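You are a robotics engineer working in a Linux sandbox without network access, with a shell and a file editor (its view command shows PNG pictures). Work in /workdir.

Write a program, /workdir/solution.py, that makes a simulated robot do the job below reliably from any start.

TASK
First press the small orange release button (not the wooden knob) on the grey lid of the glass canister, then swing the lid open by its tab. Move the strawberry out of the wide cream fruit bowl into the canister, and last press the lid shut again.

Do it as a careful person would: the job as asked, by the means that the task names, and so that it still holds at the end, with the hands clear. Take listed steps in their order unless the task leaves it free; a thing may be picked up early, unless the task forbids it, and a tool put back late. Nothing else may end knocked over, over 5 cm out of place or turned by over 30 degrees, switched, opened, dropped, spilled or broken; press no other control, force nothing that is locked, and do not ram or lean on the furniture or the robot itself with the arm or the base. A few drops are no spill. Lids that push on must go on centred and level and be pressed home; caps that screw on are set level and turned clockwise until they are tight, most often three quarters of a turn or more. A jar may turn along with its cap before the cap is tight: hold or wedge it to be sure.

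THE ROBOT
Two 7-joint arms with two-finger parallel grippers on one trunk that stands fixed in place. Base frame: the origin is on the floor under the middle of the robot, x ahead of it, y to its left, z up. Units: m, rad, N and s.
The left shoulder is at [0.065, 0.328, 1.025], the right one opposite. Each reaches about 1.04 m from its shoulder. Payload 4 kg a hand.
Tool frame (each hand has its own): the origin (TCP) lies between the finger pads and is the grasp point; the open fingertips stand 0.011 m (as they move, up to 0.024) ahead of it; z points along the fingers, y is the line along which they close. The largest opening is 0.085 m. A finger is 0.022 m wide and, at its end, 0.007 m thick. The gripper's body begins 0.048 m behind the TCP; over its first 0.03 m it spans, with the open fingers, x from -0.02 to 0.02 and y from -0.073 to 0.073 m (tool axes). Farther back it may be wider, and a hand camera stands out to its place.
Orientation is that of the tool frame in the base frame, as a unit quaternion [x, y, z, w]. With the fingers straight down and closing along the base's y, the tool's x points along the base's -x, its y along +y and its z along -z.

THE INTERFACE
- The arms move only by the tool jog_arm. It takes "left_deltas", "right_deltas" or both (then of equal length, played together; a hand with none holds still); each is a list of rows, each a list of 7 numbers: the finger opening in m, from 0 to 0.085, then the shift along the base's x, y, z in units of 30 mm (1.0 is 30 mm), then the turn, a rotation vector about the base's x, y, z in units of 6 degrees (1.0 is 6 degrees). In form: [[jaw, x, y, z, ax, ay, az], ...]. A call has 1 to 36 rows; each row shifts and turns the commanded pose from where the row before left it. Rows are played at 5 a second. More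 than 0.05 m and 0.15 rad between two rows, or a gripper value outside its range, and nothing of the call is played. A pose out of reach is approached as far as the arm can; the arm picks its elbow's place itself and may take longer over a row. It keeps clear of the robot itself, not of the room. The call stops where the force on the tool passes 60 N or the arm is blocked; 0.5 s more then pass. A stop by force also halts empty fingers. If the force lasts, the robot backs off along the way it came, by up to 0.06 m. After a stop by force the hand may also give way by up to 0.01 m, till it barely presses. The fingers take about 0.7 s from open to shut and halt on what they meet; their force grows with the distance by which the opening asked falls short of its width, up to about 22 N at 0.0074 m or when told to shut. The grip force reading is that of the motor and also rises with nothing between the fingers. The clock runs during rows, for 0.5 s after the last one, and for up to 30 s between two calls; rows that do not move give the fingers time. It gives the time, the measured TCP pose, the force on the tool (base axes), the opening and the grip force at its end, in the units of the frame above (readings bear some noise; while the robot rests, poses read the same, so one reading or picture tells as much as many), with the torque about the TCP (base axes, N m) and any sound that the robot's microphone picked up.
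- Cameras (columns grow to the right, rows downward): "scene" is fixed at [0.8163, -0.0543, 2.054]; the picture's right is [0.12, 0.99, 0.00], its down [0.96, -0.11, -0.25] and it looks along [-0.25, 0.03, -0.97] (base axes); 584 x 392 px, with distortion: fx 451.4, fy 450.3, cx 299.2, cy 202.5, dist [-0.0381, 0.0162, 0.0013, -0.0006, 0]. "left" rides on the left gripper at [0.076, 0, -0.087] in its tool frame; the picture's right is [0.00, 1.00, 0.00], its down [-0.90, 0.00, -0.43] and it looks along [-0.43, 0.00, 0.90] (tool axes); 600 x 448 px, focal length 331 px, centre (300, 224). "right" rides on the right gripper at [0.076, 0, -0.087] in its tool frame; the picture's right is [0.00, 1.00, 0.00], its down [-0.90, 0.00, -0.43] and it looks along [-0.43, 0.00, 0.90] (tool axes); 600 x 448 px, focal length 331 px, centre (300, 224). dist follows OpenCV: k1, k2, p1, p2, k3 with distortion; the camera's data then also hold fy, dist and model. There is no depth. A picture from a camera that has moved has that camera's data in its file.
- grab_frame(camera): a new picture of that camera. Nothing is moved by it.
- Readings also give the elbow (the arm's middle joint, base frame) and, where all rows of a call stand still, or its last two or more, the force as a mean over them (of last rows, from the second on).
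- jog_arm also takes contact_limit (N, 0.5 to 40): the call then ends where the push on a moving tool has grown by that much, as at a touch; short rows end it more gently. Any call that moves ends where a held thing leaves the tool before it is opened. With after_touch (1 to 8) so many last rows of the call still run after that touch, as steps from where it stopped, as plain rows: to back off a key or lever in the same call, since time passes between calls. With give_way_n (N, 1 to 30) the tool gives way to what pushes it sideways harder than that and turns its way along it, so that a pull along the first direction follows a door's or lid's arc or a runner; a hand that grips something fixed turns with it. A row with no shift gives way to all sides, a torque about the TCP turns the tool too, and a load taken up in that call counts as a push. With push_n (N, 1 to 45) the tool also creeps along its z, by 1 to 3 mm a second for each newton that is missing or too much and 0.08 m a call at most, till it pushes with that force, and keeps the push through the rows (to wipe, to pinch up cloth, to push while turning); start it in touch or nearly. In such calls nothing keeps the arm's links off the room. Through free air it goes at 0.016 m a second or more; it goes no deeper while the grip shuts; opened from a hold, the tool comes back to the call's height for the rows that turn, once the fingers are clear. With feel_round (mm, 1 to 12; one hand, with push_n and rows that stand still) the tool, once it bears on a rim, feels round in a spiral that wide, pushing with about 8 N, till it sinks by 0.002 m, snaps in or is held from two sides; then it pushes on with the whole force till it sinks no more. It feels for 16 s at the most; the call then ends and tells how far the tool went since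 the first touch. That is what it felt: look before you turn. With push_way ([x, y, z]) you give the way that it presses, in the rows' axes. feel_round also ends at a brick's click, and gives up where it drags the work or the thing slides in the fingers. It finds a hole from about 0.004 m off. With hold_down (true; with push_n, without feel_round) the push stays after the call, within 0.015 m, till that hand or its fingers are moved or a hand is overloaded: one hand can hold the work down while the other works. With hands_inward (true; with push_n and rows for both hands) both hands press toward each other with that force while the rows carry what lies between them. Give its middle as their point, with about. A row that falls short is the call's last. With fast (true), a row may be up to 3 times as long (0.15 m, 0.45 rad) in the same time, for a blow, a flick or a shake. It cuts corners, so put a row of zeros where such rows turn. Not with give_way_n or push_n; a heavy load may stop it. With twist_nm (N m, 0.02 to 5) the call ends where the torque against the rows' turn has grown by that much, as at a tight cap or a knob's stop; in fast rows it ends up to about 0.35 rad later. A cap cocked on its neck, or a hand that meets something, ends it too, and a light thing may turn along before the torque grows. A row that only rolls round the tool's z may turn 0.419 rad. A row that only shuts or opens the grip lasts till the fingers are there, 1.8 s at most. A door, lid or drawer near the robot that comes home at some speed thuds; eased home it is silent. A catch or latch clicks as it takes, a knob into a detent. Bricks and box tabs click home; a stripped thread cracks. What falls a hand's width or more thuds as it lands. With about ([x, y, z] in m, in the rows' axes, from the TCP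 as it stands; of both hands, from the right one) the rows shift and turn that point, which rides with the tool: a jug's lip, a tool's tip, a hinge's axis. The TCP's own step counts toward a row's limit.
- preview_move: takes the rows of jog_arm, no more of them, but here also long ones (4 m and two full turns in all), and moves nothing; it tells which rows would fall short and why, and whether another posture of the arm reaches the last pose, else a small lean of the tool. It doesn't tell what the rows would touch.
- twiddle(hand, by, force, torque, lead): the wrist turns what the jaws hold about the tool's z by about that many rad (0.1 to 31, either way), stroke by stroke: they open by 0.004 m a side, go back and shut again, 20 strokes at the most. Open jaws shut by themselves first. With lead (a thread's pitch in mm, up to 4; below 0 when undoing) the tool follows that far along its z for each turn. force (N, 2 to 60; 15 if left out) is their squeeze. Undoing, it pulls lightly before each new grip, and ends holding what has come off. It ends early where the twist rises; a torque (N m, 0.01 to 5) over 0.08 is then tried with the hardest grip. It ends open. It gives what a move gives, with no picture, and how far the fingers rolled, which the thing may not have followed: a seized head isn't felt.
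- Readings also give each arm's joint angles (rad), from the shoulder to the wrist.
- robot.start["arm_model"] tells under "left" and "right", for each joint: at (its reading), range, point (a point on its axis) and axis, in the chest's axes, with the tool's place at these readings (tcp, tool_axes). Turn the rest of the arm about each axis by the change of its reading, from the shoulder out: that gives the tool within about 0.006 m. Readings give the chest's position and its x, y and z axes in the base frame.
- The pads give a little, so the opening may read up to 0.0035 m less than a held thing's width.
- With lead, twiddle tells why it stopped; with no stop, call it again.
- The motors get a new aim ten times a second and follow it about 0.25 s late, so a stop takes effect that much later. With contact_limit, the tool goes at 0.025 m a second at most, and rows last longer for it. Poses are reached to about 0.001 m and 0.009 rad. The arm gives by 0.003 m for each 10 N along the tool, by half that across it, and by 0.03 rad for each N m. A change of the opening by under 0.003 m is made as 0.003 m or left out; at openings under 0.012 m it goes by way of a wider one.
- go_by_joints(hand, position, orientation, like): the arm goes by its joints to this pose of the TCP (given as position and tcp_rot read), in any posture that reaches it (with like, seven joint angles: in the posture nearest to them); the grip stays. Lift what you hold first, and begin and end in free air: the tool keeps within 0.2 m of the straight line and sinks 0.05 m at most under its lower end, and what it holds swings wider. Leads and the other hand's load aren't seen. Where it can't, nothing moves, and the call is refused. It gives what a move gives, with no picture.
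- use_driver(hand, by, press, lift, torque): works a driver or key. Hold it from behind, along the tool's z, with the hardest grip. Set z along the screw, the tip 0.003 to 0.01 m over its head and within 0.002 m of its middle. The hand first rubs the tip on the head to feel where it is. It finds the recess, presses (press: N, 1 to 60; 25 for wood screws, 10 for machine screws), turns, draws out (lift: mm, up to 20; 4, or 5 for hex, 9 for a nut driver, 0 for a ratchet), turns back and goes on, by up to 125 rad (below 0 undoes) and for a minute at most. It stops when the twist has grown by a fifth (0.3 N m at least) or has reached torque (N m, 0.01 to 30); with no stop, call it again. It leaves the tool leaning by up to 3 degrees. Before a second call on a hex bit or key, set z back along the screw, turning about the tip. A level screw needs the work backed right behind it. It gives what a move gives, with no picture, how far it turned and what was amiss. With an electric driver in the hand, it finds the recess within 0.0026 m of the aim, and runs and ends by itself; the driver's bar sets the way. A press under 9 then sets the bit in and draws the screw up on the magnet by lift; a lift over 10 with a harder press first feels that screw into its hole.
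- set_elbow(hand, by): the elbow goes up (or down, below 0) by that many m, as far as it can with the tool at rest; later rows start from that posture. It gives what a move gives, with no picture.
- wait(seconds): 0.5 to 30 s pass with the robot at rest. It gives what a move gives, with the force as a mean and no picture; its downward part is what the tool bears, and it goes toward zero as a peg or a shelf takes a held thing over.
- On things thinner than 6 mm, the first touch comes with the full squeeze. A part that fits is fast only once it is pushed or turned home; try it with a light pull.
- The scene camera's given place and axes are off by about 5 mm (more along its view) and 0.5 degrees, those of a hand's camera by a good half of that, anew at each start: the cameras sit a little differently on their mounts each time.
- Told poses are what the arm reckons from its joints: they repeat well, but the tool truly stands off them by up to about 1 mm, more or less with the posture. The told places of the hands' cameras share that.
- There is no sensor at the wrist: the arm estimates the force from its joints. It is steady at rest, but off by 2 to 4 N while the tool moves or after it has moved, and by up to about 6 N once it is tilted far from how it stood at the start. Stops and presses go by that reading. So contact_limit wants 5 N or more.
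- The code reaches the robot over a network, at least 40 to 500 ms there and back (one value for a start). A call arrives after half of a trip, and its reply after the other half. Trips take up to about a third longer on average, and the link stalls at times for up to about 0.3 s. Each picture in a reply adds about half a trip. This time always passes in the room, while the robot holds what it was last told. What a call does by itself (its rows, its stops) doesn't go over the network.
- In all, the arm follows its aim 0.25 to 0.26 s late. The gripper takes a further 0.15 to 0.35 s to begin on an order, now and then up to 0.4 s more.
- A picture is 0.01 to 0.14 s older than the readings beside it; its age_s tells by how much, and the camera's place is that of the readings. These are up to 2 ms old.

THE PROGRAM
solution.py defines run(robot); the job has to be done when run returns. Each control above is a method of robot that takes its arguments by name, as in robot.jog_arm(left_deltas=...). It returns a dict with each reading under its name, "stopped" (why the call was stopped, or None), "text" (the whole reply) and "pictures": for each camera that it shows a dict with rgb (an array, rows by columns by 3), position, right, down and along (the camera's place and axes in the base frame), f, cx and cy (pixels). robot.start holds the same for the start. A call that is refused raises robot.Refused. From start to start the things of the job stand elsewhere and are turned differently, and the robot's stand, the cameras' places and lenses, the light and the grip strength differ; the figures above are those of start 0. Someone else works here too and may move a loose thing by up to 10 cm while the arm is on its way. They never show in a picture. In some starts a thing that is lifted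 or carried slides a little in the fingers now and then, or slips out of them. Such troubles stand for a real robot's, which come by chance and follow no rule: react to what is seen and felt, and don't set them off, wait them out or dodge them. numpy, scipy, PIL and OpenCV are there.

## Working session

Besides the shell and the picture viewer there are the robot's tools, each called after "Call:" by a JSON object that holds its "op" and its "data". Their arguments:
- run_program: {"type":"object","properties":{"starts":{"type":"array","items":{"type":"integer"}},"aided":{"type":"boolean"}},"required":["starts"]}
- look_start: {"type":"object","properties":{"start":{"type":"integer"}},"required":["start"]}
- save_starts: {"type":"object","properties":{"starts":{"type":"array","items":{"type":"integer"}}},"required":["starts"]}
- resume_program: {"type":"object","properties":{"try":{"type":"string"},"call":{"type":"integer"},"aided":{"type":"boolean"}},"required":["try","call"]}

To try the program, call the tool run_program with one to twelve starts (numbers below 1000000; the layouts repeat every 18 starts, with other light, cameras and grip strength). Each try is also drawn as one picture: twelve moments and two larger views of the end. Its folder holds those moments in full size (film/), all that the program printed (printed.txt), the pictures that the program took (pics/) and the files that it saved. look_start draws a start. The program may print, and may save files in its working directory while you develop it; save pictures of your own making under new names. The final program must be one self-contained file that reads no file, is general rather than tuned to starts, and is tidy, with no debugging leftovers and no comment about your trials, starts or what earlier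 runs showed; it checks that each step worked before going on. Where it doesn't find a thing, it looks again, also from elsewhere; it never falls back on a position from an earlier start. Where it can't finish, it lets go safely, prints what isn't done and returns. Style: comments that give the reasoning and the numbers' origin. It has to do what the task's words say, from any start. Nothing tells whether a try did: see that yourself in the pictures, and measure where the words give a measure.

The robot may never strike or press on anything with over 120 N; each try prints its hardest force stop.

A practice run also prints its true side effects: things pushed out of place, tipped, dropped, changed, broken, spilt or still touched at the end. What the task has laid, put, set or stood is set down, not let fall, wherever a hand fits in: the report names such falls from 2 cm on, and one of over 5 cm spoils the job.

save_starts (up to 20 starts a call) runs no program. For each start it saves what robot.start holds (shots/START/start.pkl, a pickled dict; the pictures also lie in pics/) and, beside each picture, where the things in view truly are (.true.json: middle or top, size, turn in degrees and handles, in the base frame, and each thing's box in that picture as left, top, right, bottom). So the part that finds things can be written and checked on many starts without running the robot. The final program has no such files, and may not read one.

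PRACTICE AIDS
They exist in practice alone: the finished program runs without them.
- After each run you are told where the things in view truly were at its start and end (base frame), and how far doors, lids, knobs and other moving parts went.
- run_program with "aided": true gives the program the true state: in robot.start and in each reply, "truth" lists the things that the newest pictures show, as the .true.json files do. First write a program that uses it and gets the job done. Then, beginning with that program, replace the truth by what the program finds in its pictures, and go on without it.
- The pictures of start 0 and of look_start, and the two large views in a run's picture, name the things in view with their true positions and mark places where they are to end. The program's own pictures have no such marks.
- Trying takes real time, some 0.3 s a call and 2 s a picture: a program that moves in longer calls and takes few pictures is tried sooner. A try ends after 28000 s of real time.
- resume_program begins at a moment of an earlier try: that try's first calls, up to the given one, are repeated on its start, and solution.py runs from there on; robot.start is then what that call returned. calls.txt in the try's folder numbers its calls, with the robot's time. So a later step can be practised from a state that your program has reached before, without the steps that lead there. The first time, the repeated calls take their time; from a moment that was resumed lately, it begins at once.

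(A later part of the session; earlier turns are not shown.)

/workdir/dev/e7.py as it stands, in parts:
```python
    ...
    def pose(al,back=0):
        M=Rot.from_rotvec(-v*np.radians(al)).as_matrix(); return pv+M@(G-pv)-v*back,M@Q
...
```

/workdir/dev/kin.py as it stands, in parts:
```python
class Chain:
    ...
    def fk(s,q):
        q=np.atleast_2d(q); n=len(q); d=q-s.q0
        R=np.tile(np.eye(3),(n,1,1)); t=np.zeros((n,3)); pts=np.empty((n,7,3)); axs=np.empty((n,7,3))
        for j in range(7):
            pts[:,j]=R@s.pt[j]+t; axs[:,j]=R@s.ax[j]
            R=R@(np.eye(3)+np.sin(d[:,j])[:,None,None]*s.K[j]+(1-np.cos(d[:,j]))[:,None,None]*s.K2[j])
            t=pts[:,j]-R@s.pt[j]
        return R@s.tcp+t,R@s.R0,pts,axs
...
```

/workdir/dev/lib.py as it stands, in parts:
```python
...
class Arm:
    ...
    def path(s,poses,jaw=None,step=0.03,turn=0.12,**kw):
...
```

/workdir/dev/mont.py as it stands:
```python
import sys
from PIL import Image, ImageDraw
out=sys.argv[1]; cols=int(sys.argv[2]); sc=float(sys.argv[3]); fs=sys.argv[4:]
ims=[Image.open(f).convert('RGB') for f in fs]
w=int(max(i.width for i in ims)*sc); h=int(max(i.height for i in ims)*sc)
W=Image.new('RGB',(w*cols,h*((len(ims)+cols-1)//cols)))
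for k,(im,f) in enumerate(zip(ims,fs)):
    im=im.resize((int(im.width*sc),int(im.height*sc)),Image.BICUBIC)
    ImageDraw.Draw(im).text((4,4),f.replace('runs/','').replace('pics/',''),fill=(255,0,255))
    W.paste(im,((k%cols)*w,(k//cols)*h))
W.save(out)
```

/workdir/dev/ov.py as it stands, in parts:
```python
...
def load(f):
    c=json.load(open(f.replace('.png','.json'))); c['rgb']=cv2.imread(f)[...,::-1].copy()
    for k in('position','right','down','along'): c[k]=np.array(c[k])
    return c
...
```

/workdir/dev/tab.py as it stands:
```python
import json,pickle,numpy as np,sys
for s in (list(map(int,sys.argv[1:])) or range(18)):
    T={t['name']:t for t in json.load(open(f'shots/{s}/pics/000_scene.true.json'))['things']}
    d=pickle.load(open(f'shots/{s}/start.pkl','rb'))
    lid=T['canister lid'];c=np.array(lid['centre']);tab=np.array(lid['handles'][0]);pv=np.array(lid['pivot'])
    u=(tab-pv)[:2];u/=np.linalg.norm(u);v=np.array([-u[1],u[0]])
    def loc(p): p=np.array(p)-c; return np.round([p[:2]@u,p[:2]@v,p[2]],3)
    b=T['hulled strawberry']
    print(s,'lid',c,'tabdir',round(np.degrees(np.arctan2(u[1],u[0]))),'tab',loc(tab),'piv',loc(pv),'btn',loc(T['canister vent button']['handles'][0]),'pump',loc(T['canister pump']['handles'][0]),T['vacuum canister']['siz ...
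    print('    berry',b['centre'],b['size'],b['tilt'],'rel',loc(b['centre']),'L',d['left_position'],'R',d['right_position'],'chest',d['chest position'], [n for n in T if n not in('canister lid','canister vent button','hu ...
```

```bash
cd /workdir && python3 dev/tab.py $(seq 0 17); cat shots/0/pics/000_scene.true.json; cat shots/0/pics/000_scene.json; cat solution.py
```

```text
0 lid [0.675 0.092 1.055] tabdir -78 tab [ 0.076 -0.     0.   ] piv [-0.068 -0.    -0.002] btn [0.024 0.033 0.014] pump [-0.016 -0.     0.066] [0.12, 0.118, 0.13] [0.914, 1.044]
    berry [0.893, -0.045, 0.936] [0.029, 0.029, 0.033] 0 rel [ 0.181  0.183 -0.119] L [0.3735, 0.3352, 1.1293] R [0.3738, -0.3359, 1.1295] chest [0.0002, 0.0, 1.0247] [] [0.0, 100.0]
1 lid [ 0.522 -0.015  1.055] tabdir -49 tab [0.076 0.    0.   ] piv [-0.067  0.    -0.002] btn [0.023 0.033 0.014] pump [-0.016 -0.     0.066] [0.12, 0.118, 0.13] [0.914, 1.044]
    berry [0.834, 0.15, 0.936] [0.029, 0.029, 0.033] 0 rel [ 0.08   0.344 -0.119] L [0.3736, 0.3355, 1.1292] R [0.3734, -0.3356, 1.1293] chest [0.0, -0.0001, 1.0249] [] [0.0, 100.0]
2 lid [ 0.577 -0.039  1.055] tabdir -55 tab [0.076 0.    0.   ] piv [-0.067  0.    -0.002] btn [0.023 0.033 0.014] pump [-0.016 -0.001  0.066] [0.12, 0.118, 0.13] [0.914, 1.044]
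    berry [0.8, 0.007, 0.936] [0.029, 0.029, 0.033] 0 rel [ 0.092  0.208 -0.119] L [0.3736, 0.3351, 1.1291] R [0.3737, -0.3354, 1.1295] chest [-0.0001, -0.0, 1.0247] [] [0.0, 100.0]
3 lid [ 0.601 -0.092  1.055] tabdir -106 tab [0.076 0.001 0.   ] piv [-0.067  0.001 -0.002] btn [0.024 0.034 0.014] pump [-0.016  0.001  0.066] [0.12, 0.118, 0.13] [0.914, 1.044]
    berry [0.728, 0.163, 0.936] [0.029, 0.029, 0.033] 0 rel [-0.28   0.052 -0.119] L [0.3737, 0.3355, 1.129] R [0.3737, -0.3356, 1.1293] chest [0.0001, -0.0001, 1.0248] [] [0.0, 100.0]
4 lid [ 0.593 -0.06   1.055] tabdir -167 tab [0.076 0.    0.   ] piv [-0.067  0.    -0.002] btn [0.024 0.033 0.014] pump [-0.016  0.001  0.066] [0.12, 0.118, 0.13] [0.914, 1.044]
    berry [0.821, 0.1, 0.936] [0.029, 0.029, 0.033] 0 rel [-0.259 -0.103 -0.119] L [0.3738, 0.3353, 1.1295] R [0.3733, -0.3357, 1.1292] chest [-0.0001, -0.0001, 1.025] [] [0.0, 100.0]
5 lid [0.64  0.068 1.055] tabdir -63 tab [0.076 0.    0.   ] piv [-0.066  0.    -0.002] btn [0.025 0.033 0.014] pump [-0.016  0.     0.066] [0.12, 0.118, 0.13] [0.914, 1.044]
    berry [0.87, -0.049, 0.936] [0.029, 0.029, 0.033] 0 rel [ 0.209  0.151 -0.119] L [0.3743, 0.3363, 1.1292] R [0.4984, -0.3355, 1.1293] chest [-0.0, 0.0001, 1.0246] [] [0.0, 100.0]
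6 lid [ 0.575 -0.063  1.055] tabdir 89 tab [0.076 0.    0.   ] piv [-0.067  0.    -0.002] btn [0.024 0.033 0.014] pump [-0.016 -0.     0.066] [0.12, 0.118, 0.13] [0.914, 1.044]
    berry [0.701, 0.135, 0.936] [0.029, 0.029, 0.033] 0 rel [ 0.2   -0.123 -0.119] L [0.3734, 0.336, 1.1295] R [0.3739, -0.336, 1.1295] chest [0.0001, 0.0001, 1.0248] ['stoneware fruit bowl'] [0.0, 100.0]
7 lid [ 0.69  -0.161  1.055] tabdir 114 tab [ 0.076 -0.     0.   ] piv [-0.067 -0.    -0.002] btn [0.024 0.032 0.014] pump [-0.017 -0.     0.066] [0.12, 0.118, 0.13] [0.914, 1.044]
    berry [0.885, 0.175, 0.936] [0.029, 0.029, 0.033] 0 rel [ 0.23  -0.313 -0.119] L [0.3734, 0.3354, 1.1292] R [0.3728, -0.336, 1.1295] chest [-0.0001, -0.0, 1.0248] [] [0.0, 100.0]
8 lid [ 0.576 -0.127  1.055] tabdir 42 tab [0.076 0.    0.   ] piv [-0.067  0.    -0.002] btn [0.023 0.033 0.014] pump [-0.016 -0.     0.066] [0.12, 0.118, 0.13] [0.914, 1.044]
    berry [0.801, 0.189, 0.936] [0.029, 0.029, 0.033] 0 rel [ 0.379  0.083 -0.119] L [0.3734, 0.3357, 1.1294] R [0.374, -0.3356, 1.1294] chest [-0.0, 0.0, 1.0248] [] [0.0, 100.0]
9 lid [0.493 0.087 1.055] tabdir -66 tab [ 0.076 -0.     0.   ] piv [-0.067 -0.    -0.002] btn [0.024 0.032 0.014] pump [-0.016 -0.001  0.066] [0.12, 0.118, 0.13] [0.914, 1.044]
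    berry [0.913, -0.135, 0.936] [0.029, 0.029, 0.033] 0 rel [ 0.371  0.297 -0.119] L [0.3736, 0.3352, 1.1294] R [0.4994, -0.3348, 1.1295] chest [-0.0, -0.0, 1.0251] [] [0.0, 100.0]
10 lid [ 0.654 -0.133  1.055] tabdir 155 tab [ 0.076 -0.     0.   ] piv [-0.066 -0.    -0.002] btn [0.024 0.033 0.014] pump [-0.015 -0.001  0.066] [0.12, 0.118, 0.13] [0.914, 1.044]
    berry [0.737, 0.171, 0.936] [0.029, 0.029, 0.033] 0 rel [ 0.055 -0.31  -0.119] L [0.3735, 0.3358, 1.1289] R [0.3736, -0.3348, 1.1293] chest [0.0001, -0.0001, 1.0247] [] [0.0, 100.0]
11 lid [ 0.573 -0.012  1.055] tabdir 94 tab [0.076 0.    0.   ] piv [-0.067  0.    -0.002] btn [0.025 0.033 0.014] pump [-0.016  0.     0.066] [0.12, 0.118, 0.13] [0.914, 1.044]
    berry [0.789, 0.05, 0.936] [0.029, 0.029, 0.033] 0 rel [ 0.045 -0.22  -0.119] L [0.3736, 0.3357, 1.1292] R [0.3734, -0.3355, 1.1292] chest [-0.0001, 0.0, 1.0248] [] [0.0, 100.0]
12 lid [0.612 0.063 1.055] tabdir -82 tab [ 0.076 -0.001  0.   ] piv [-0.068 -0.001 -0.002] btn [0.024 0.033 0.014] pump [-0.016  0.     0.066] [0.12, 0.118, 0.13] [0.914, 1.044]
    berry [0.835, 0.013, 0.936] [0.029, 0.029, 0.033] 0 rel [ 0.081  0.214 -0.119] L [0.3736, 0.3353, 1.1293] R [0.3743, -0.3351, 1.1292] chest [0.0001, -0.0001, 1.0249] [] [0.0, 100.0]
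13 lid [ 0.679 -0.091  1.055] tabdir 66 tab [ 0.077 -0.     0.   ] piv [-0.067 -0.    -0.002] btn [0.024 0.032 0.014] pump [-0.016 -0.001  0.066] [0.12, 0.118, 0.13] [0.914, 1.044]
    berry [0.739, 0.251, 0.936] [0.029, 0.029, 0.033] 0 rel [ 0.337  0.084 -0.119] L [0.3741, 0.3357, 1.1295] R [0.3736, -0.3356, 1.1295] chest [0.0001, 0.0, 1.0247] [] [0.0, 100.0]
14 lid [ 0.603 -0.021  1.055] tabdir -79 tab [0.076 0.    0.   ] piv [-0.066  0.    -0.002] btn [0.024 0.033 0.014] pump [-0.015 -0.     0.066] [0.12, 0.118, 0.13] [0.914, 1.044]
    berry [0.731, 0.165, 0.936] [0.029, 0.029, 0.033] 0 rel [-0.16   0.16  -0.119] L [0.3735, 0.3355, 1.1291] R [0.4988, -0.3353, 1.1288] chest [0.0001, -0.0001, 1.0248] [] [0.0, 100.0]
15 lid [ 0.639 -0.092  1.055] tabdir 159 tab [ 0.076 -0.     0.   ] piv [-0.066 -0.    -0.002] btn [0.024 0.032 0.014] pump [-0.016  0.     0.066] [0.12, 0.118, 0.13] [0.914, 1.044]
    berry [0.934, 0.1, 0.936] [0.029, 0.029, 0.033] 0 rel [-0.205 -0.286 -0.119] L [0.3738, 0.3352, 1.1295] R [0.374, -0.3354, 1.1295] chest [-0.0002, -0.0001, 1.0248] [] [0.0, 100.0]
16 lid [ 0.554 -0.062  1.055] tabdir -43 tab [ 0.076 -0.     0.   ] piv [-0.067 -0.    -0.002] btn [0.024 0.033 0.014] pump [-0.016 -0.     0.066] [0.12, 0.118, 0.13] [0.914, 1.044]
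    berry [0.8, -0.014, 0.936] [0.029, 0.029, 0.033] 0 rel [ 0.146  0.204 -0.119] L [0.3738, 0.3354, 1.1294] R [0.3735, -0.3351, 1.1293] chest [-0.0001, -0.0001, 1.0248] [] [0.0, 100.0]
17 lid [0.558 0.147 1.055] tabdir 108 tab [0.076 0.    0.   ] piv [-0.067  0.    -0.002] btn [0.024 0.032 0.014] pump [-0.017  0.     0.066] [0.12, 0.118, 0.13] [0.914, 1.044]
    berry [0.821, -0.098, 0.936] [0.029, 0.029, 0.033] 0 rel [-0.313 -0.177 -0.119] L [0.3739, 0.3354, 1.1294] R [0.374, -0.3353, 1.1291] chest [-0.0, 0.0002, 1.0246] [] [0.0, 100.0]
{"time_s": 0.0, "things": [{"name": "canister vent button", "centre": [0.712, 0.076, 1.067], "handles": [[0.712, 0.076, 1.069]], "moves": "slides", "axis": [0.0, 0.0, -1.0], "now": -0.0, "shut_open": [0.0, 0.003], "box": [348, 255, 355, 263]}, {"name": "canister lid", "centre": [0.675, 0.092, 1.055], "handles": [[0.691, 0.018, 1.055]], "moves": "turns", "axis": [-0.98, -0.22, 0.0], "pivot": [0.66, 0.158, 1.053], "now": -0.0, "shut_open": [0.0, 100.0], "box": [318, 214, 387, 271]}, {"name": "hulled strawberry", "centre": [0.893, -0.045, 0.936], "size": [0.029, 0.029, 0.033], "yaw": -135.0, "tilt": 0, "foot_top_z": [0.92, 0.953], "box": [299, 340, 311, 353]}, {"name": "vacuum canister", "centre": [0.675, 0.093, 0.979], "size": [0.12, 0.118, 0.13], "yaw": 12.0, "tilt": 0, "foot_top_z": [0.914, 1.044], "box": [326, 241, 364, 275]}, {"name": "canister pump", "centre": [0.671, 0.108, 1.115], "handles": [[0.671, 0.108, 1.121]], "moves": "slides", "axis": [0.0, 0.0, -1.0], "now": -0.0, "shut_open": [0.0, 0.028], "box": [356, 225, 377, 246]}]}{"position": [0.8163, -0.0543, 2.054], "right": [0.116, 0.9933, 0.0], "down": [0.9624, -0.1124, -0.2471], "along": [-0.2455, 0.0287, -0.969], "f": 451.4, "cx": 299.2, "cy": 202.5, "fy": 450.3, "dist": [-0.0381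, 0.0162, 0.0013, -0.0006, 0], "model": "radial", "age_s": 0.048}import numpy as np, pickle
from scipy.spatial.transform import Rotation as Rot
np.set_printoptions(precision=4,suppress=True,linewidth=200)
def unit(v):
    v=np.asarray(v,float); return v/np.linalg.norm(v)
def frame(z,y):
    z=unit(z); y=np.asarray(y,float); y=unit(y-z*(y@z)); return np.column_stack([np.cross(y,z),y,z])
UP=np.array([0,0,1.0])
class Arm:
    def __init__(s,robot,name):
        s.robot=robot; s.name=name; s.C=Chain(START,name); s.take(robot.start if name+'_position' in robot.start else robot.wait(seconds=0.5)); s.jaw=min(0.085,s.w); s.cp,s.cR=s.p,s.R
    def take(s,r):
        s.r=r
        s.p=np.array(r[s.name+'_position']); s.R=Rot.from_quat(r[s.name+'_tcp_rot']).as_matrix()
        s.F=np.array(r[s.name+'_wrist_force']); s.w=r[s.name+'_gripper_width']; s.q=np.array(r[s.name+'_joint angles'])
        return r
    def path(s,poses,jaw=None,step=0.03,turn=0.12,**kw):
        if jaw is not None: s.jaw=jaw
        rows=[]; p,R=s.cp,s.cR
        for P,Q in poses:
            Q=R if Q is None else Q
            d=np.asarray(P)-p; w=Rot.from_matrix(Q@R.T).as_rotvec()
            n=max(1,int(np.ceil(max(np.linalg.norm(d)/step,np.linalg.norm(w)/turn))))
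            rows+=[[s.jaw,*(d/n/0.03),*(np.degrees(w)/n/6)]]*n
            p,R=np.asarray(P),Q
        s.cp,s.cR=p,R
        for i in range(0,len(rows),36):
            r=s.take(s.robot.jog_arm(**{s.name+'_deltas':[list(map(float,x)) for x in rows[i:i+36]]},**kw))
            if r['stopped'] or 'push_n' in kw: print('STOPPED',r['stopped']); s.cp,s.cR=s.p,s.R; break
        return r
    def move(s,P,Q=None,**kw): return s.path([(P,Q)],**kw)
    def joints(s,P,Q,like=None):
        if like is None:
            q,e=s.C.ik(P,Q,[0,0.3,0,1.3,0,0.8,0],rest=np.zeros(7)); like=q[0]; print('ik',q,e)
        s.cp,s.cR=np.array(P),Q
        return s.take(s.robot.go_by_joints(hand=s.name,position=list(map(float,P)),orientation=list(map(float,Rot.from_matrix(Q).as_quat())),like=list(map(float,like))))
    def grip(s,jaw,n=1):
        s.jaw=jaw
        return s.take(s.robot.jog_arm(**{s.name+'_deltas':[[jaw,0,0,0,0,0,0]]*n}))
def truth(r): return {t['name']:t for t in r['truth']}
def notes(r): return [l for l in r['text'].split('\n') if not l.startswith(('left_','right_','chest','clock')) and 'joints allow' not in l]
def state(robot,cam='scene'):
    T=truth(robot.grab_frame(camera=cam))
    return [(k.split()[-1],T[k].get('now'),T[k]['centre'],T[k].get('tilt')) for k in T if k in('canister lid','vacuum canister','hulled strawberry')]
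class Chain:
    def __init__(s,start,name):
        m=start['arm_model'][name]
        C=np.array(start['chest axes']).T; o=np.array(start['chest position'])
        s.q0=np.array(m['at']); s.lo,s.hi=np.array(m['range']).T
        s.pt=np.array(m['point'])@C.T+o
        a=np.array(m['axis'])@C.T; s.ax=a/np.linalg.norm(a,axis=1,keepdims=True)
        s.tcp=C@np.array(m['tcp'])+o
        s.R0=Rot.from_matrix(C@np.array(m['tool_axes']).T).as_matrix()
        s.K=np.array([np.cross(np.eye(3),a) for a in s.ax]); s.K2=s.K@s.K
    def fk(s,q):
        q=np.atleast_2d(q); n=len(q); d=q-s.q0
        R=np.tile(np.eye(3),(n,1,1)); t=np.zeros((n,3)); pts=np.empty((n,7,3)); axs=np.empty((n,7,3))
        for j in range(7):
            pts[:,j]=R@s.pt[j]+t; axs[:,j]=R@s.ax[j]
            R=R@(np.eye(3)+np.sin(d[:,j])[:,None,None]*s.K[j]+(1-np.cos(d[:,j]))[:,None,None]*s.K2[j])
            t=pts[:,j]-R@s.pt[j]
        return R@s.tcp+t,R@s.R0,pts,axs
    def ik(s,P,Q,q,it=60,rest=None):
        q=np.atleast_2d(q).copy()
        for k in range(it):
            p,R,pts,axs=s.fk(q)
            e=np.concatenate([P-p,0.3*Rot.from_matrix(Q@R.transpose(0,2,1)).as_rotvec()],1)
            J=np.concatenate([np.cross(axs,p[:,None]-pts),0.3*axs],2).transpose(0,2,1)
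            Ji=J.transpose(0,2,1)@np.linalg.inv(J@J.transpose(0,2,1)+2e-4*np.eye(6))
            dq=(Ji@e[...,None])[...,0]
            if rest is not None and k<it-10:
                g=0.2*(rest-q)*[0,0,1,0,0,0,0]; dq+=g-(Ji@J@g[...,None])[...,0]
            dq*=np.minimum(1,0.4/np.abs(dq).max(1,keepdims=True).clip(1e-9))
            q=np.clip(q+dq,s.lo+0.03,s.hi-0.03)
        return q,np.linalg.norm(e,axis=1)
START={'arm_model': {'left': {'at': [1.97205, -0.65764, 1.10584, 1.61862, 0.59708, 1.80956, 2.33508], 'range': [[-3.05433, 3.05433], [-2.19911, 2.19911], [-3.05433, 3.05433], [0.03491, 2.53073], [-3.05433, 3.05433], [-2.04204, 2.04204], [-3.05433, 3.05433]], 'point': [[0.06, 0.33, -0.1284], [0.0649, 0.3279, 0.0], [0.121, 0.4438, 0.1665], [0.1669, 0.5591, 0.3365], [0.3026, 0.4098, 0.3891], [0.3736, 0.3353, 0.4141], [0.3734, 0.3353, 0.2467]], 'axis': [[0.0, 0.0, -1.0], [0.9206, -0.3906, 0.0], [0.2388, 0.5627, 0.7914], [0.6891, 0.4761, -0.5464], [0.672, -0.7019, 0.2359], [0.7223, 0.6916, 0.0], [-0.0003, 0.0004, -1.0]], 'slides': [False, False, False, False, False, False, False], 'tcp': [0.3734, 0.3353, 0.1046], 'tool_axes': [[-1.0, 0.0006, 0.0004], [0.0006, 1.0, 0.0004], [-0.0003, 0.0004, -1.0]]}, 'right': {'at': [2.00695, -0.69813, 1.07582, 1.61809, 0.62779, 1.84272, 2.28237], 'range': [[-3.05433, 3.05433], [-2.19911, 2.19911], [-3.05433, 3.05433], [0.03491, 2.53073], [-3.05433, 3.05433], [-2.04204, 2.04204], [-3.05433, 3.05433]], 'point': [[0.06, -0.33, -0.1284], [0.0649, -0.3277, 0.0], [0.1278, -0.4476, 0.1612], [0.1804, -0.5675, 0.3259], [0.3072, -0.4131, 0.3856], [0.3738, -0.3359, 0.414], [0.3737, -0.3357, 0.2466]], 'axis': [[0.0, 0.0, 1.0], [-0.9064, -0.4225, 0.0], [-0.2716, 0.5826, -0.7661], [-0.7153, 0.4103, 0.5656], [-0.6303, -0.7283, -0.2688], [-0.7561, 0.6544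, -0.0002], [-0.0003, -0.0001, 1.0]], 'slides': [False, False, False, False, False, False, False], 'tcp': [0.3738, -0.3357, 0.1045], 'tool_axes': [[-1.0, 0.0018, -0.0003], [0.0018, 1.0, 0.0001], [0.0003, 0.0001, -1.0]]}}, 'chest axes': [[1.0, 0.0, 0.0], [0.0, 1.0, 0.0], [0.0, 0.0, 1.0]], 'chest position': [0.0002, 0.0, 1.0247]}
def run(robot):
    c=np.array([0.674,0.092,1.055]); a=np.radians(-79); u=np.array([np.cos(a),np.sin(a),0]); v=np.cross(UP,u); pv=c-0.067*u-0.002*UP
    L=Arm(robot,'left'); A=Arm(robot,'right')
    def st(tag,pic=True):
        r=A.r
        cam=robot.grab_frame(camera='right')['pictures']['right']
        print(tag,'p',A.p,A.p-A.cp,'F',A.F,notes(r),[k for k in r if 'sound' in k or 'hear' in k],1000*A.R.T@(cam['position']-A.p),state(robot,'left')[:1] if pic else '')
    A.move(A.cp+[-0.02,-0.2,0.2]); A.grip(0)
    d=unit([0.6,0.8,0]); th=np.radians(35); z=d*np.sin(th)-UP*np.cos(th); Q=frame(z,np.cross(z,UP)); e=np.array([-0.011,0,0.024])
    P=c+u*0.052+UP*0.009-Q@e
    A.joints(P+[-0.1,-0.25,0.13],Q); st('flip'); A.move(P+UP*0.05-d*0.03); A.move(P+UP*0.008); st('above')
    for k in range(4,-22,-2):
        A.move(P+UP*0.001*k); st(f'{k}')
        if A.F[2]>28: break
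    A.move(P+UP*0.03); st('up')
    
```

View /workdir/start0/pics/000_scene.png

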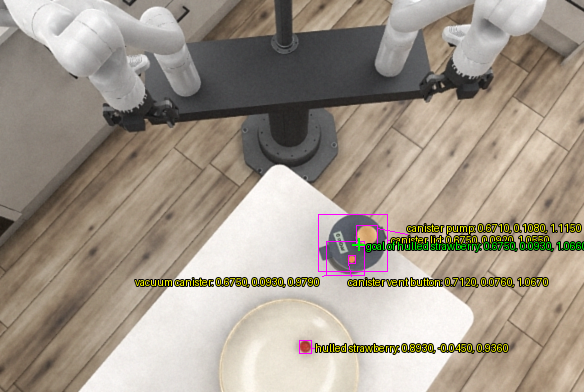

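```bash
cd /workdir && for d in runs/*; do echo $d $(ls $d/pics | grep png | tr '\n' ' '); done; ls runs/012_start0 runs/012_start0/film; cat runs/012_start0/calls.txt | head -20
```

```text
runs/002_start0 000_left.png 000_right.png 000_scene.png 003_left.png 006_left.png 010_left.png 013_left.png 018_scene.png
runs/003_start0 000_left.png 000_right.png 000_scene.png
runs/004_start0 000_left.png 000_right.png 000_scene.png 009_left.png 010_right.png 014_left.png 022_left.png 030_left.png 038_left.png 045_left.png 052_left.png 053_right.png 056_left.png 057_right.png 059_left.png 061_left.png 064_left.png 066_left.png 068_left.png 070_left.png 073_left.png 075_left.png 077_left.png 079_left.png 082_left.png 084_left.png 086_left.png 089_left.png 091_left.png 093_left.png 096_left.png 098_left.png 100_left.png 101_right.png
runs/005_start0 067_scene.png 068_left.png 070_scene.png 072_scene.png 074_scene.png 076_scene.png 078_scene.png 080_scene.png 082_scene.png 084_scene.png 086_scene.png 088_scene.png 090_scene.png 092_scene.png 094_scene.png 095_right.png 096_left.png
runs/006_start0 101_left.png 108_scene.png 110_scene.png 113_scene.png 115_scene.png 118_scene.png 120_scene.png 123_scene.png 125_scene.png 126_left.png 128_scene.png 130_scene.png 131_right.png 136_right.png 138_right.png 139_left.png 140_scene.png
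runs/007_start0 145_scene.png 149_right.png 152_right.png 154_right.png 156_right.png 158_right.png 161_right.png 163_right.png 165_right.png 167_right.png
runs/008_start0 150_right.png 184_right.png 186_right.png 190_right.png 192_right.png 194_right.png 197_right.png
runs/009_start0 198_right.png 200_right.png 202_right.png 204_right.png 207_right.png 208_left.png 210_right.png 212_right.png 214_right.png 216_right.png
runs/010_start0 218_right.png 225_left.png 227_left.png 229_left.png 231_left.png 233_left.png 236_left.png 238_left.png 240_left.png 242_left.png 244_left.png 246_left.png 248_left.png 250_left.png 252_left.png 257_left.png
runs/011_start0 259_left.png 265_right.png 266_left.png 268_right.png 269_left.png 271_right.png 272_left.png 274_right.png 275_left.png 277_right.png 278_left.png 280_right.png 281_left.png 283_right.png 284_left.png 286_right.png 287_left.png 290_right.png 291_left.png 293_right.png 294_left.png 296_right.png 297_left.png 299_right.png 300_left.png 302_right.png 303_left.png
runs/012_start0 260_left.png 265_right.png 266_left.png 269_right.png 270_left.png 272_right.png 273_left.png 275_right.png 276_left.png 278_right.png 279_left.png 281_right.png 282_left.png 284_right.png 285_left.png 288_right.png 289_left.png 291_right.png 292_left.png 294_right.png 295_left.png 297_right.png 298_left.png 300_right.png 301_left.png 303_right.png 304_left.png 306_right.png 307_left.png 309_right.png 310_left.png 312_right.png 313_left.png
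runs/012_start0:
calls.txt
film
film.png
pics
printed.txt
solution.py

runs/012_start0/film:
00_297s.png
01_297s.png
02_314s.png
03_314s.png
04_314s.png
05_314s.png
06_331s.png
07_331s.png
08_331s.png
09_331s.png
10_347s.png
11_347s.png
1 1.5 s jog_arm
2 9.0 s go_by_joints
3 10.8 s jog_arm
4 12.4 s jog_arm
5 18.2 s go_by_joints
6 19.6 s jog_arm
7 19.8 s grab_frame
8 20.2 s grab_frame
9 22.1 s jog_arm
10 23.4 s wait
11 23.6 s grab_frame
12 24.8 s jog_arm
13 26.1 s wait
14 27.0 s jog_arm
15 28.3 s wait
16 29.3 s jog_arm
17 30.6 s wait
18 30.9 s grab_frame
19 31.9 s jog_arm
20 33.2 s wait
```

```bash
cd /workdir && python3 dev/mont.py dev/m0.png 3 0.85 runs/002_start0/pics/003_left.png runs/002_start0/pics/010_left.png runs/002_start0/pics/013_left.png runs/004_start0/pics/009_left.png runs/006_start0/pics/131_right.png runs/006_start0/pics/139_left.png runs/007_start0/pics/149_right.png runs/009_start0/pics/207_right.png runs/010_start0/pics/218_right.png
```

```text
(no output)
```

View /workdir/dev/m0.png

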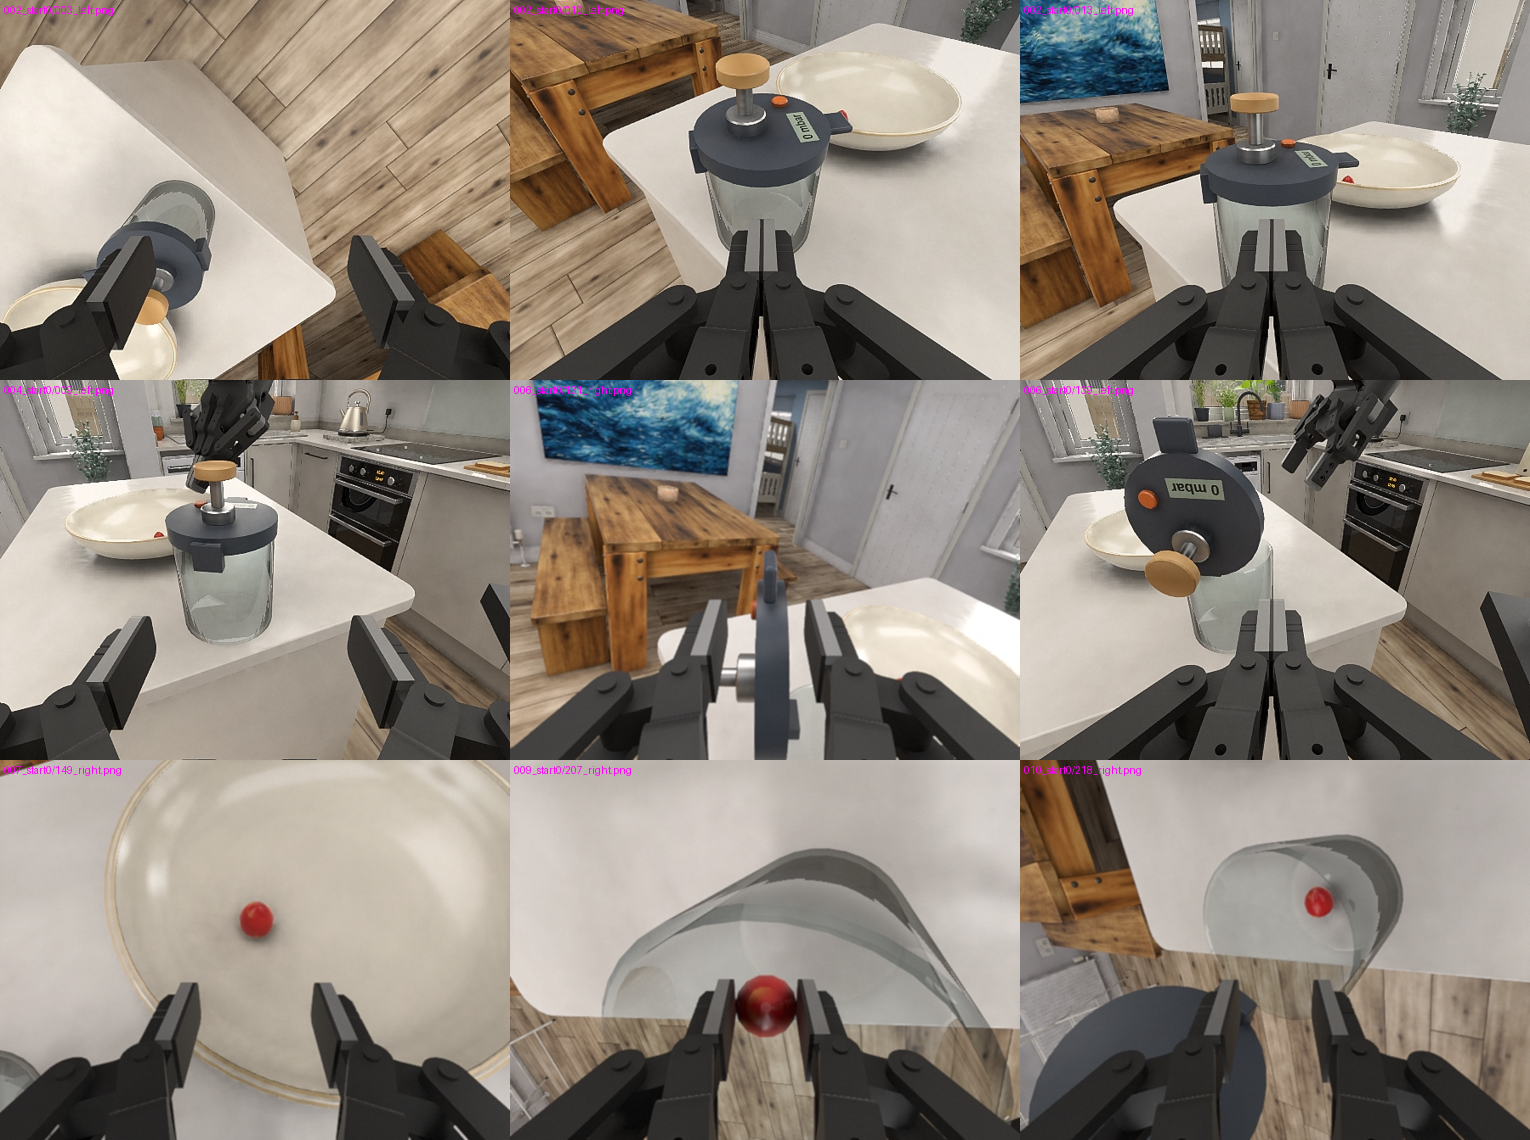

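```bash
cd /workdir && ls runs/004_start0/pics | head; cat > dev/t.py <<'EOF'
import sys,pickle; sys.path.insert(0,'dev')
exec(open('dev/lib.py').read()); exec(open('dev/kin.py').read())
for s in (0,5):
  st=pickle.load(open(f'shots/{s}/start.pkl','rb'))
  for n in('left','right'):
    C=Chain(st,n); p,R,pts,axs=C.fk(np.zeros(7)); print(n,p,R,pts,axs,sep='\n')
EOF
python3 dev/t.py | head -60; cat dev/e5.py | head -40
```

```text
000_left.json
000_left.png
000_right.json
000_right.png
000_scene.json
000_scene.png
009_left.json
009_left.png
010_right.json
010_right.png
left
[[0.0603 0.3287 2.0693]]
[[[-1.      0.     -0.0002]
  [-0.     -1.      0.0001]
  [-0.0002  0.0001  1.    ]]]
[[[0.0602 0.33   0.8963]
  [0.0602 0.3353 1.0247]
  [0.0602 0.3417 1.2351]
  [0.0603 0.3353 1.4455]
  [0.0603 0.329  1.6539]
  [0.0603 0.3288 1.7598]
  [0.0603 0.3287 1.9272]]]
[[[ 0.      0.     -1.    ]
  [ 0.      1.      0.    ]
  [-0.      0.      1.    ]
  [ 0.      1.     -0.    ]
  [-0.      0.      1.    ]
  [-0.      1.     -0.0001]
  [-0.0002  0.0001  1.    ]]]
right
[[ 0.0602 -0.3286  2.0692]]
[[[-1.     -0.0001 -0.0001]
  [ 0.0001 -1.      0.    ]
  [-0.0001  0.      1.    ]]]
[[[ 0.0602 -0.33    0.8963]
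  [ 0.0602 -0.3354  1.0247]
  [ 0.0602 -0.3418  1.2351]
  [ 0.0603 -0.3354  1.4454]
  [ 0.0602 -0.329   1.6539]
  [ 0.0602 -0.3289  1.7597]
  [ 0.0602 -0.3286  1.9271]]]
[[[ 0.      0.      1.    ]
  [-0.      1.      0.    ]
  [-0.      0.     -1.    ]
  [-0.      1.      0.    ]
  [ 0.0001  0.     -1.    ]
  [ 0.      1.     -0.    ]
  [ 0.0001 -0.     -1.    ]]]
left
[[0.0601 0.3287 2.0692]]
[[[-1.      0.0001 -0.0001]
  [-0.0001 -1.      0.    ]
  [-0.0001  0.      1.    ]]]
[[[0.06   0.3301 0.8962]
  [0.06   0.3355 1.0246]
  [0.06   0.3418 1.235 ]
  [0.06   0.3354 1.4453]
  [0.0599 0.3291 1.6537]
  [0.06   0.3289 1.7597]
  [0.06   0.3287 1.9271]]]
[[[ 0.      0.     -1.    ]
  [-0.0001  1.      0.    ]
  [-0.      0.      1.    ]
  [ 0.      1.     -0.    ]
  [-0.      0.      1.    ]
  [-0.      1.     -0.0001]
  [-0.0001  0.      1.    ]]]
right
[[ 0.0602 -0.3284  2.0692]]
[[[-1.      0.0001  0.    ]
def run(robot):
    c=np.array([0.675,0.0925,1.055]); a=np.radians(-77.5); u=np.array([np.cos(a),np.sin(a),0]); v=np.cross(UP,u); pv=c-0.067*u-0.002*UP
    L=Arm(robot,'left'); A=Arm(robot,'right')
    def st(tag,pic=True):
        r=A.r
        print(tag,'p',A.p,A.p-A.cp,'F',A.F,'w',A.w,'gf',r['right_finger_force'],'q4',A.q[3],[n[:60] for n in notes(r)],state(robot,'right')[1:2] if pic else '')
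    b=np.array([0.893,-0.045,0.936]); bc=np.array([0.936,-0.087,0])
    d=unit([0.833,0.285,0]); th=np.radians(30); z=d*np.sin(th)-UP*np.cos(th); Q=frame(z,np.cross(z,UP))
    A.grip(0)
    for r in (0.165,0.154,0.145,0.135,0.12,0.105,0.09,0.075):
        e=np.array([-0.011,0,0.024]); X=bc-unit([1,0.1,0])*r
        A.move(X+UP*1.0-Q@e,Q); A.move(X+UP*0.915-Q@e,step=0.003,contact_limit=5)
        t=A.p+A.R@e; print('probe',np.linalg.norm((t-bc)[:2]).round(4),t[2].round(4),A.F)
        A.move(A.cp*[1,1,0]+UP*1.02)
    A.grip(0.045)
    th=np.radians(34); z=d*np.sin(th)-UP*np.cos(th); Q=frame(z,np.cross(z,UP))
    P=b-Q@[-0.003,0,0.019]
    A.move(P-z*0.03,Q); st('near')
    A.move(P,step=0.005,contact_limit=6); st('at')
    for w in (0.036,0.033,0.030,0.027):
        A.grip(w,2); st(f'w {w}',w<0.031)
    A.move(A.cp-z*0.03,step=0.01); st('lift')
    A.move(A.cp+UP*0.1-d*0.08); st('lift2')
```

```bash
cd /workdir && mkdir -p src && cat > src/a_base.py <<'EOF'
import cv2
import numpy as np
from scipy import ndimage, optimize
from scipy.spatial.transform import Rotation

UP = np.array([0.0, 0.0, 1.0])
EX, EY, EZ = np.eye(3)
rad = np.radians


class Trouble(Exception):
    """A step did not work out; the message says what was seen or felt."""


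def unit(v):
    v = np.asarray(v, float)
    return v / np.linalg.norm(v, axis=-1, keepdims=True)


def turn(axis, angle):
    """Rotation matrices about one axis, for one angle or an array of them."""
    k = np.cross(np.eye(3), axis)
    a = np.asarray(angle, float)[..., None, None]
    return np.eye(3) + np.sin(a) * k + (1 - np.cos(a)) * (k @ k)


def apply(rot, v):
    return (rot @ np.asarray(v, float)[..., None])[..., 0]


def flip(rot):
    return np.swapaxes(rot, -1, -2)


def grid(*axes):
    """All combinations of the given values, as one flat array per axis."""
    return [a.ravel() for a in np.meshgrid(*axes, indexing="ij")]


def leaning(heading, lean, roll=0.0):
    """Tool axes: fingers leaning from straight down toward a heading; at roll 0 the camera is on top."""
    return turn(EZ, heading) @ turn(EY, -np.asarray(lean)) @ np.diag([1.0, -1.0, -1.0]) @ turn(EZ, roll)
EOF
cat > src/b_chain.py <<'EOF'
class Chain:
    """Kinematics of one arm, from the model that the robot tells at its start."""

    def __init__(self, start, side):
        model = start["arm_model"][side]
        chest, origin = np.array(start["chest axes"]).T, np.array(start["chest position"])
        self.at = np.array(model["at"])
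        self.low, self.high = np.array(model["range"]).T
        self.points = np.array(model["point"]) @ chest.T + origin
        self.axes = unit(np.array(model["axis"]) @ chest.T)
        self.tcp = chest @ np.array(model["tcp"]) + origin
        self.tool = Rotation.from_matrix(chest @ np.array(model["tool_axes"]).T).as_matrix()
        # With all joints at zero the arm stands upright and its axes are +-z and +-y in turn.
        tcp, self.upright, points, axes = self.forward(np.zeros(7))
        self.signs = np.sign(axes[:, 1] + axes[:, 2])
        self.shoulder = points[1]
        self.upper, self.fore, self.hand = np.diff([points[1, 2], points[3, 2], points[5, 2], tcp[2]])
        self.outward = np.sign(self.shoulder[1])

    def forward(self, q):
        """TCP, tool axes, joint points and joint axes for joint angles of shape (..., 7)."""
        rot, shift = np.eye(3) + np.zeros(q.shape[:-1] + (3, 3)), np.zeros(q.shape[:-1] + (3,))
        points, axes = [], []
        for j in range(7):
            points.append(rot @ self.points[j] + shift)
            axes.append(rot @ self.axes[j])
            rot = rot @ turn(self.axes[j], q[..., j] - self.at[j])
            shift = points[-1] - rot @ self.points[j]
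        return rot @ self.tcp + shift, rot @ self.tool, np.stack(points, -2), np.stack(axes, -2)

    def inverse(self, position, axes, swivel, wrist):
        """Joint angles and the distance by which they miss the pose.

        swivel turns the elbow outward from its highest place; wrist (+-1) is the way the wrist bends.
        The closed form ignores the joints' sideways offsets (6 mm each), so the aim is corrected twice.
        """
        aim = position
        for _ in range(3):
            reach = aim - self.hand * axes[..., 2] - self.shoulder
            along = unit(reach)
            length = np.clip(np.linalg.norm(reach, axis=-1, keepdims=True), 0.15, self.upper + self.fore - 1e-4)
            ahead = (self.upper ** 2 - self.fore ** 2 + length ** 2) / (2 * length)
            left = unit(np.cross(UP, along))
            s = np.asarray(swivel)[..., None]
            aside = np.cos(s) * np.cross(along, left) + np.sin(s) * self.outward * left
            elbow = ahead * along + np.sqrt(self.upper ** 2 - ahead ** 2) * aside
            angles, rot = [], np.eye(3)
            for link, way in ((elbow, 1), (length * along - elbow, 1), (axes[..., 2], wrist)):
                x, y, z = np.moveaxis(unit(apply(flip(rot), link)), -1, 0)
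                angles += [np.arctan2(way * y, way * x), way * np.arccos(np.clip(z, -1, 1))]
                rot = rot @ turn(EZ, angles[-2]) @ turn(EY, angles[-1])
            rest = flip(rot) @ axes @ self.upright.T
            q = np.stack(angles + [np.arctan2(rest[..., 1, 0], rest[..., 0, 0])], -1) * self.signs
            miss = position - self.forward(q)[0]
            aim = aim + miss
        return q, np.linalg.norm(miss, axis=-1)
EOF
cat > dev/t.py <<'EOF'
import sys,pickle,time
exec(open('src/a_base.py').read()); exec(open('src/b_chain.py').read())
np.set_printoptions(precision=3,suppress=True,linewidth=200)
st=pickle.load(open(f'shots/0/start.pkl','rb'))
for n in('left','right'):
    C=Chain(st,n); print(C.signs,C.upper,C.fore,C.hand)
    for sw in(0,0.5,1.0):
      for w in (1,-1):
        R=leaning(0.2,rad(40)); q,m=C.inverse(np.array([0.6,0.05,1.1]),R,sw,w); print(q,m,np.abs(C.forward(q)[1]-R).max(),C.forward(q)[2][3])
print(leaning(0,rad(90)))
t=time.time(); N=20000
q,m=C.inverse(np.array([0.6,0.05,1.1])+np.zeros((N,3)),leaning(np.random.rand(N),np.random.rand(N)),np.zeros(N),np.ones(N)); print(time.time()-t,np.percentile(m,[10,50,90]))
EOF
python3 dev/t.py
```

```text
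[-1.  1.  1.  1.  1.  1.  1.] 0.4207661088757486 0.3143098424056099 0.30950004274664566
[ 0.745  0.402 -0.     1.408  0.672  0.991 -1.225] 4.209051250293454e-09 0.00018302507103418186 [0.185 0.222 1.412]
[ 0.746  0.402 -0.     1.409 -2.469 -0.991  1.915] 2.565494546190802e-09 4.518798131074512e-05 [0.185 0.222 1.412]
[ 0.221  0.547 -0.889  1.386  1.127  1.274 -1.475] 9.18573417864288e-06 0.00019587786579777777 [0.271 0.291 1.387]
[ 0.221  0.546 -0.89   1.388 -2.013 -1.273  1.665] 8.5210758194178e-06 7.398261437924214e-05 [0.271 0.291 1.387]
[ 0.066  0.803 -1.435  1.381  1.492  1.621 -1.576] 1.1764255007209864e-05 0.0001829704062175086 [0.358 0.321 1.322]
[ 0.066  0.803 -1.436  1.383 -1.649 -1.622  1.564] 1.0994968849167802e-05 9.74723299380087e-05 [0.359 0.321 1.322]
[ 1.  1. -1.  1. -1.  1. -1.] 0.4207285418335418 0.314263176832011 0.3094999933966094
[ 0.776  0.437 -0.     1.355  0.508  0.805 -0.83 ] 4.044507797305308e-09 9.439525856477782e-05 [ 0.191 -0.209  1.406]
[ 0.778  0.437  0.     1.356 -2.633 -0.804  2.309] 2.9060914064944724e-09 7.436010018091466e-05 [ 0.191 -0.209  1.406]
[ 0.292  0.571 -0.852  1.334  1.057  1.052 -1.142] 7.501532209380693e-06 9.30722035087025e-05 [ 0.276 -0.273  1.381]
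[ 0.292  0.571 -0.853  1.336 -2.084 -1.051  1.996] 7.03010182322578e-06 0.00010128903492229169 [ 0.276 -0.273  1.381]
[ 0.134  0.816 -1.405  1.328  1.463  1.383 -1.263] 1.1422698771902986e-05 9.94819136954677e-05 [ 0.361 -0.3    1.318]
[ 0.134  0.816 -1.405  1.33  -1.678 -1.383  1.876] 1.0857816708448737e-05 0.00014323924623488304 [ 0.361 -0.3    1.317]
[[ 0.  0.  1.]
 [ 0. -1.  0.]
 [ 1.  0. -0.]]
0.16504836082458496 [0.    0.    0.003]
```

```bash
cd /workdir && cat > dev/e9.py <<'EOF'
np.set_printoptions(precision=2,suppress=True,linewidth=200)
def swiv(C,q):
    p,R,pts,_=C.forward(q); al=unit(p-C.hand*R[:,2]-C.shoulder); left=unit(np.cross(UP,al)); e=pts[3]-C.shoulder
    return np.arctan2(C.outward*e@left,e@np.cross(al,left))
def run(robot):
    for side,sg in(('left',1),('right',-1)):
        C=Chain(robot.start,side)
        def jog(rows): return robot.jog_arm(**{side+'_deltas':rows})
        def Q(r): return np.array(r[side+'_joint angles'])
        r=jog([[0.085,0,sg*1,1.0,0,0,0]]*6)
        def go(p,R,sw,w):
            q,m=C.inverse(np.array(p),R,sw,w)
            try:
                r=robot.go_by_joints(hand=side,position=list(p),orientation=list(Rotation.from_matrix(R).as_quat()),like=list(q))
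            except robot.Refused as e: print('refused',e); return None
            print(side,'GO',p,'like',q,'got',Q(r),'sw',round(swiv(C,Q(r)),2),'t',r['clock']); return r
        tests=[([0.62,sg*0.35,1.3],leaning(0,rad(50)),0.0,1),([0.62,sg*0.35,1.3],leaning(0,rad(50)),0.8,1),([0.62,sg*0.35,1.3],leaning(0,rad(50)),-0.6,1),
          ([0.65,sg*0.3,1.2],leaning(-sg*0.5,rad(85)),0.3,1),([0.65,sg*0.3,1.2],leaning(-sg*0.5,rad(85)),0.3,-1),([0.6,sg*0.25,1.2],leaning(-sg*1.5,rad(85)),0.5,1),([0.6,sg*0.25,1.2],leaning(sg*0.5,rad(70)),0.0,1),([0.6,sg*0.3,1.15],leaning(-sg*0.3,rad(10)),0.2,1)]
        if side=='right': tests=tests[:1]+tests[5:6]
        for t in tests:
            if go(*t) is None: continue
            r=jog([[0.085,0,0,0,0,0,0]]*5); print('   still',Q(r),round(swiv(C,Q(r)),2))
            for k in range(3):
                r=jog([[0.085,-0.3,0,0.1,0,0,0]]*6+[[0.085,0.3,0,-0.1,0,0,0]]*6); print('   jog',Q(r),round(swiv(C,Q(r)),2),r['clock'])
        go([0.55,sg*0.55,1.3],leaning(0,rad(50)),0.3,1)
EOF
cat src/a_base.py src/b_chain.py dev/e9.py > solution.py
```

```text
(no output)
```

Call:
{"op": "run_program", "data": {"starts": [0], "aided": true}}

```text
start 0: the program ran to its end; ended at 216 s after 54 calls; force stops 0; side effects: none; picture: runs/015_start0/film.png
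truly, at the start (base frame, m): canister vent button middle [0.712, 0.076, 1.067], slid to -0.0 (shut 0.0, open 0.003); canister lid middle [0.675, 0.092, 1.055], turned to -0.0 degrees (shut 0.0, open 100.0); hulled strawberry middle [0.893, -0.045, 0.936], turned -135.0 degrees; vacuum canister middle [0.675, 0.093, 0.979], turned 12.0 degrees; canister pump middle [0.671, 0.108, 1.115], slid to -0.0 (shut 0.0, open 0.028)
truly, at the end (base frame, m): canister vent button middle [0.712, 0.076, 1.067], slid to -0.0 (shut 0.0, open 0.003); canister lid middle [0.675, 0.092, 1.055], turned to -0.0 degrees (shut 0.0, open 100.0); hulled strawberry middle [0.893, -0.045, 0.936], turned -135.0 degrees; vacuum canister middle [0.675, 0.093, 0.979], turned 12.0 degrees
truly, parts that move: canister vent button slides from 0 (shut) to 3 (open) mm: -0 at the start, -0 to -0 on the way, -0 at the end; canister lid turns from 0 (shut) to 100 (open) degrees: -0 at the start, -0 to -0 on the way, -0 at the end; canister pump slides from 0 (shut) to 28 (open) mm: -0 at the start, -0 to -0 on the way, -0 at the end
59] got [-1.    0.36 -0.83  2.02  1.12 -0.74 -0.59] sw 0.31 t 93.5
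   still [-1.    0.36 -0.83  2.02  1.12 -0.74 -0.59] 0.31
   jog [-0.99  0.36 -0.82  2.02  1.12 -0.74 -0.59] 0.3 98.5
   jog [-0.99  0.36 -0.81  2.01  1.13 -0.74 -0.59] 0.3 101.7
   jog [-0.99  0.36 -0.8   2.02  1.12 -0.75 -0.59] 0.3 104.9
left GO [0.6, 0.25, 1.2] like [-0.74  0.81 -0.68  1.23 -0.99  1.55  1.87] got [-0.75  0.81 -0.7   1.23 -0.98  1.54  1.86] sw 0.53 t 112.9
   still [-0.75  0.81 -0.7   1.23 -0.98  1.54  1.86] 0.53
   jog [-0.75  0.82 -0.7   1.23 -0.97  1.54  1.86] 0.53 118.0
   jog [-0.75  0.82 -0.7   1.22 -0.97  1.54  1.87] 0.54 121.1
   jog [-0.76  0.82 -0.71  1.22 -0.97  1.54  1.87] 0.54 124.3
left GO [0.6, 0.25, 1.2] like [ 0.65  0.18 -0.    1.83  1.4   1.06 -1.89] got [ 0.6   0.18 -0.07  1.82  1.4   1.07 -1.88] sw 0.02 t 136.1
   still [ 0.6   0.18 -0.07  1.82  1.4   1.07 -1.88] 0.02
   jog [ 0.59  0.18 -0.07  1.82  1.4   1.07 -1.89] 0.02 141.1
   jog [ 0.64  0.18 -0.01  1.82  1.4   1.06 -1.88] 0.01 144.3
   jog [ 0.64  0.18 -0.02  1.83  1.4   1.06 -1.89] 0.01 147.5
left GO [0.6, 0.3, 1.15] like [-0.15  0.46 -0.34  0.97  0.12  1.56  0.16] got [-0.16  0.47 -0.36  0.96  0.13  1.57  0.16] sw 0.23 t 154.3
   still [-0.16  0.47 -0.36  0.96  0.13  1.57  0.16] 0.23
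   jog [-0.16  0.47 -0.35  0.96  0.13  1.57  0.16] 0.22 159.3
   jog [-0.15  0.46 -0.35  0.96  0.12  1.57  0.16] 0.22 162.5
   jog [-0.15  0.46 -0.34  0.96  0.12  1.57  0.16] 0.21 165.7
left GO [0.55, 0.55, 1.3] like [-1.69  0.19 -1.21  1.31 -0.29  1.01  0.62] got [-1.69  0.2  -1.23  1.31 -0.27  1.01  0.6 ] sw 0.3 t 170.6
right GO [0.62, -0.35, 1.3] like [-0.07  0.03  0.    1.37 -0.07  0.87  0.09] got [-0.03  0.03  0.04  1.36 -0.07  0.88  0.09] sw -0.0 t 182.1
   still [-0.03  0.03  0.04  1.36 -0.07  0.88  0.09] -0.0
   jog [-0.03  0.04  0.04  1.36 -0.07  0.88  0.09] -0.0 187.1
   jog [-0.03  0.04  0.04  1.36 -0.07  0.88  0.09] -0.0 190.3
   jog [-0.03  0.04  0.04  1.36 -0.07  0.88  0.09] -0.0 193.5
right GO [0.6, -0.25, 1.2] like [-0.74  0.81 -0.68  1.23 -0.99  1.55  1.87] got [-0.76  0.82 -0.71  1.23 -0.97  1.54  1.87] sw 0.54 t 199.6
   still [-0.76  0.82 -0.71  1.23 -0.97  1.54  1.87] 0.54
   jog [-0.75  0.81 -0.69  1.23 -0.98  1.54  1.87] 0.52 204.5
   jog [-0.75  0.81 -0.69  1.23 -0.98  1.54  1.87] 0.53 207.7
   jog [-0.75  0.82 -0.7   1.23 -0.98  1.54  1.87] 0.53 211.0
right GO [0.55, -0.55, 1.3] like [-1.69  0.19 -1.21  1.31 -0.29  1.01  0.62] got [-1.69  0.2  -1.23  1.31 -0.27  1.01  0.6 ] sw 0.3 t 215.6
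```

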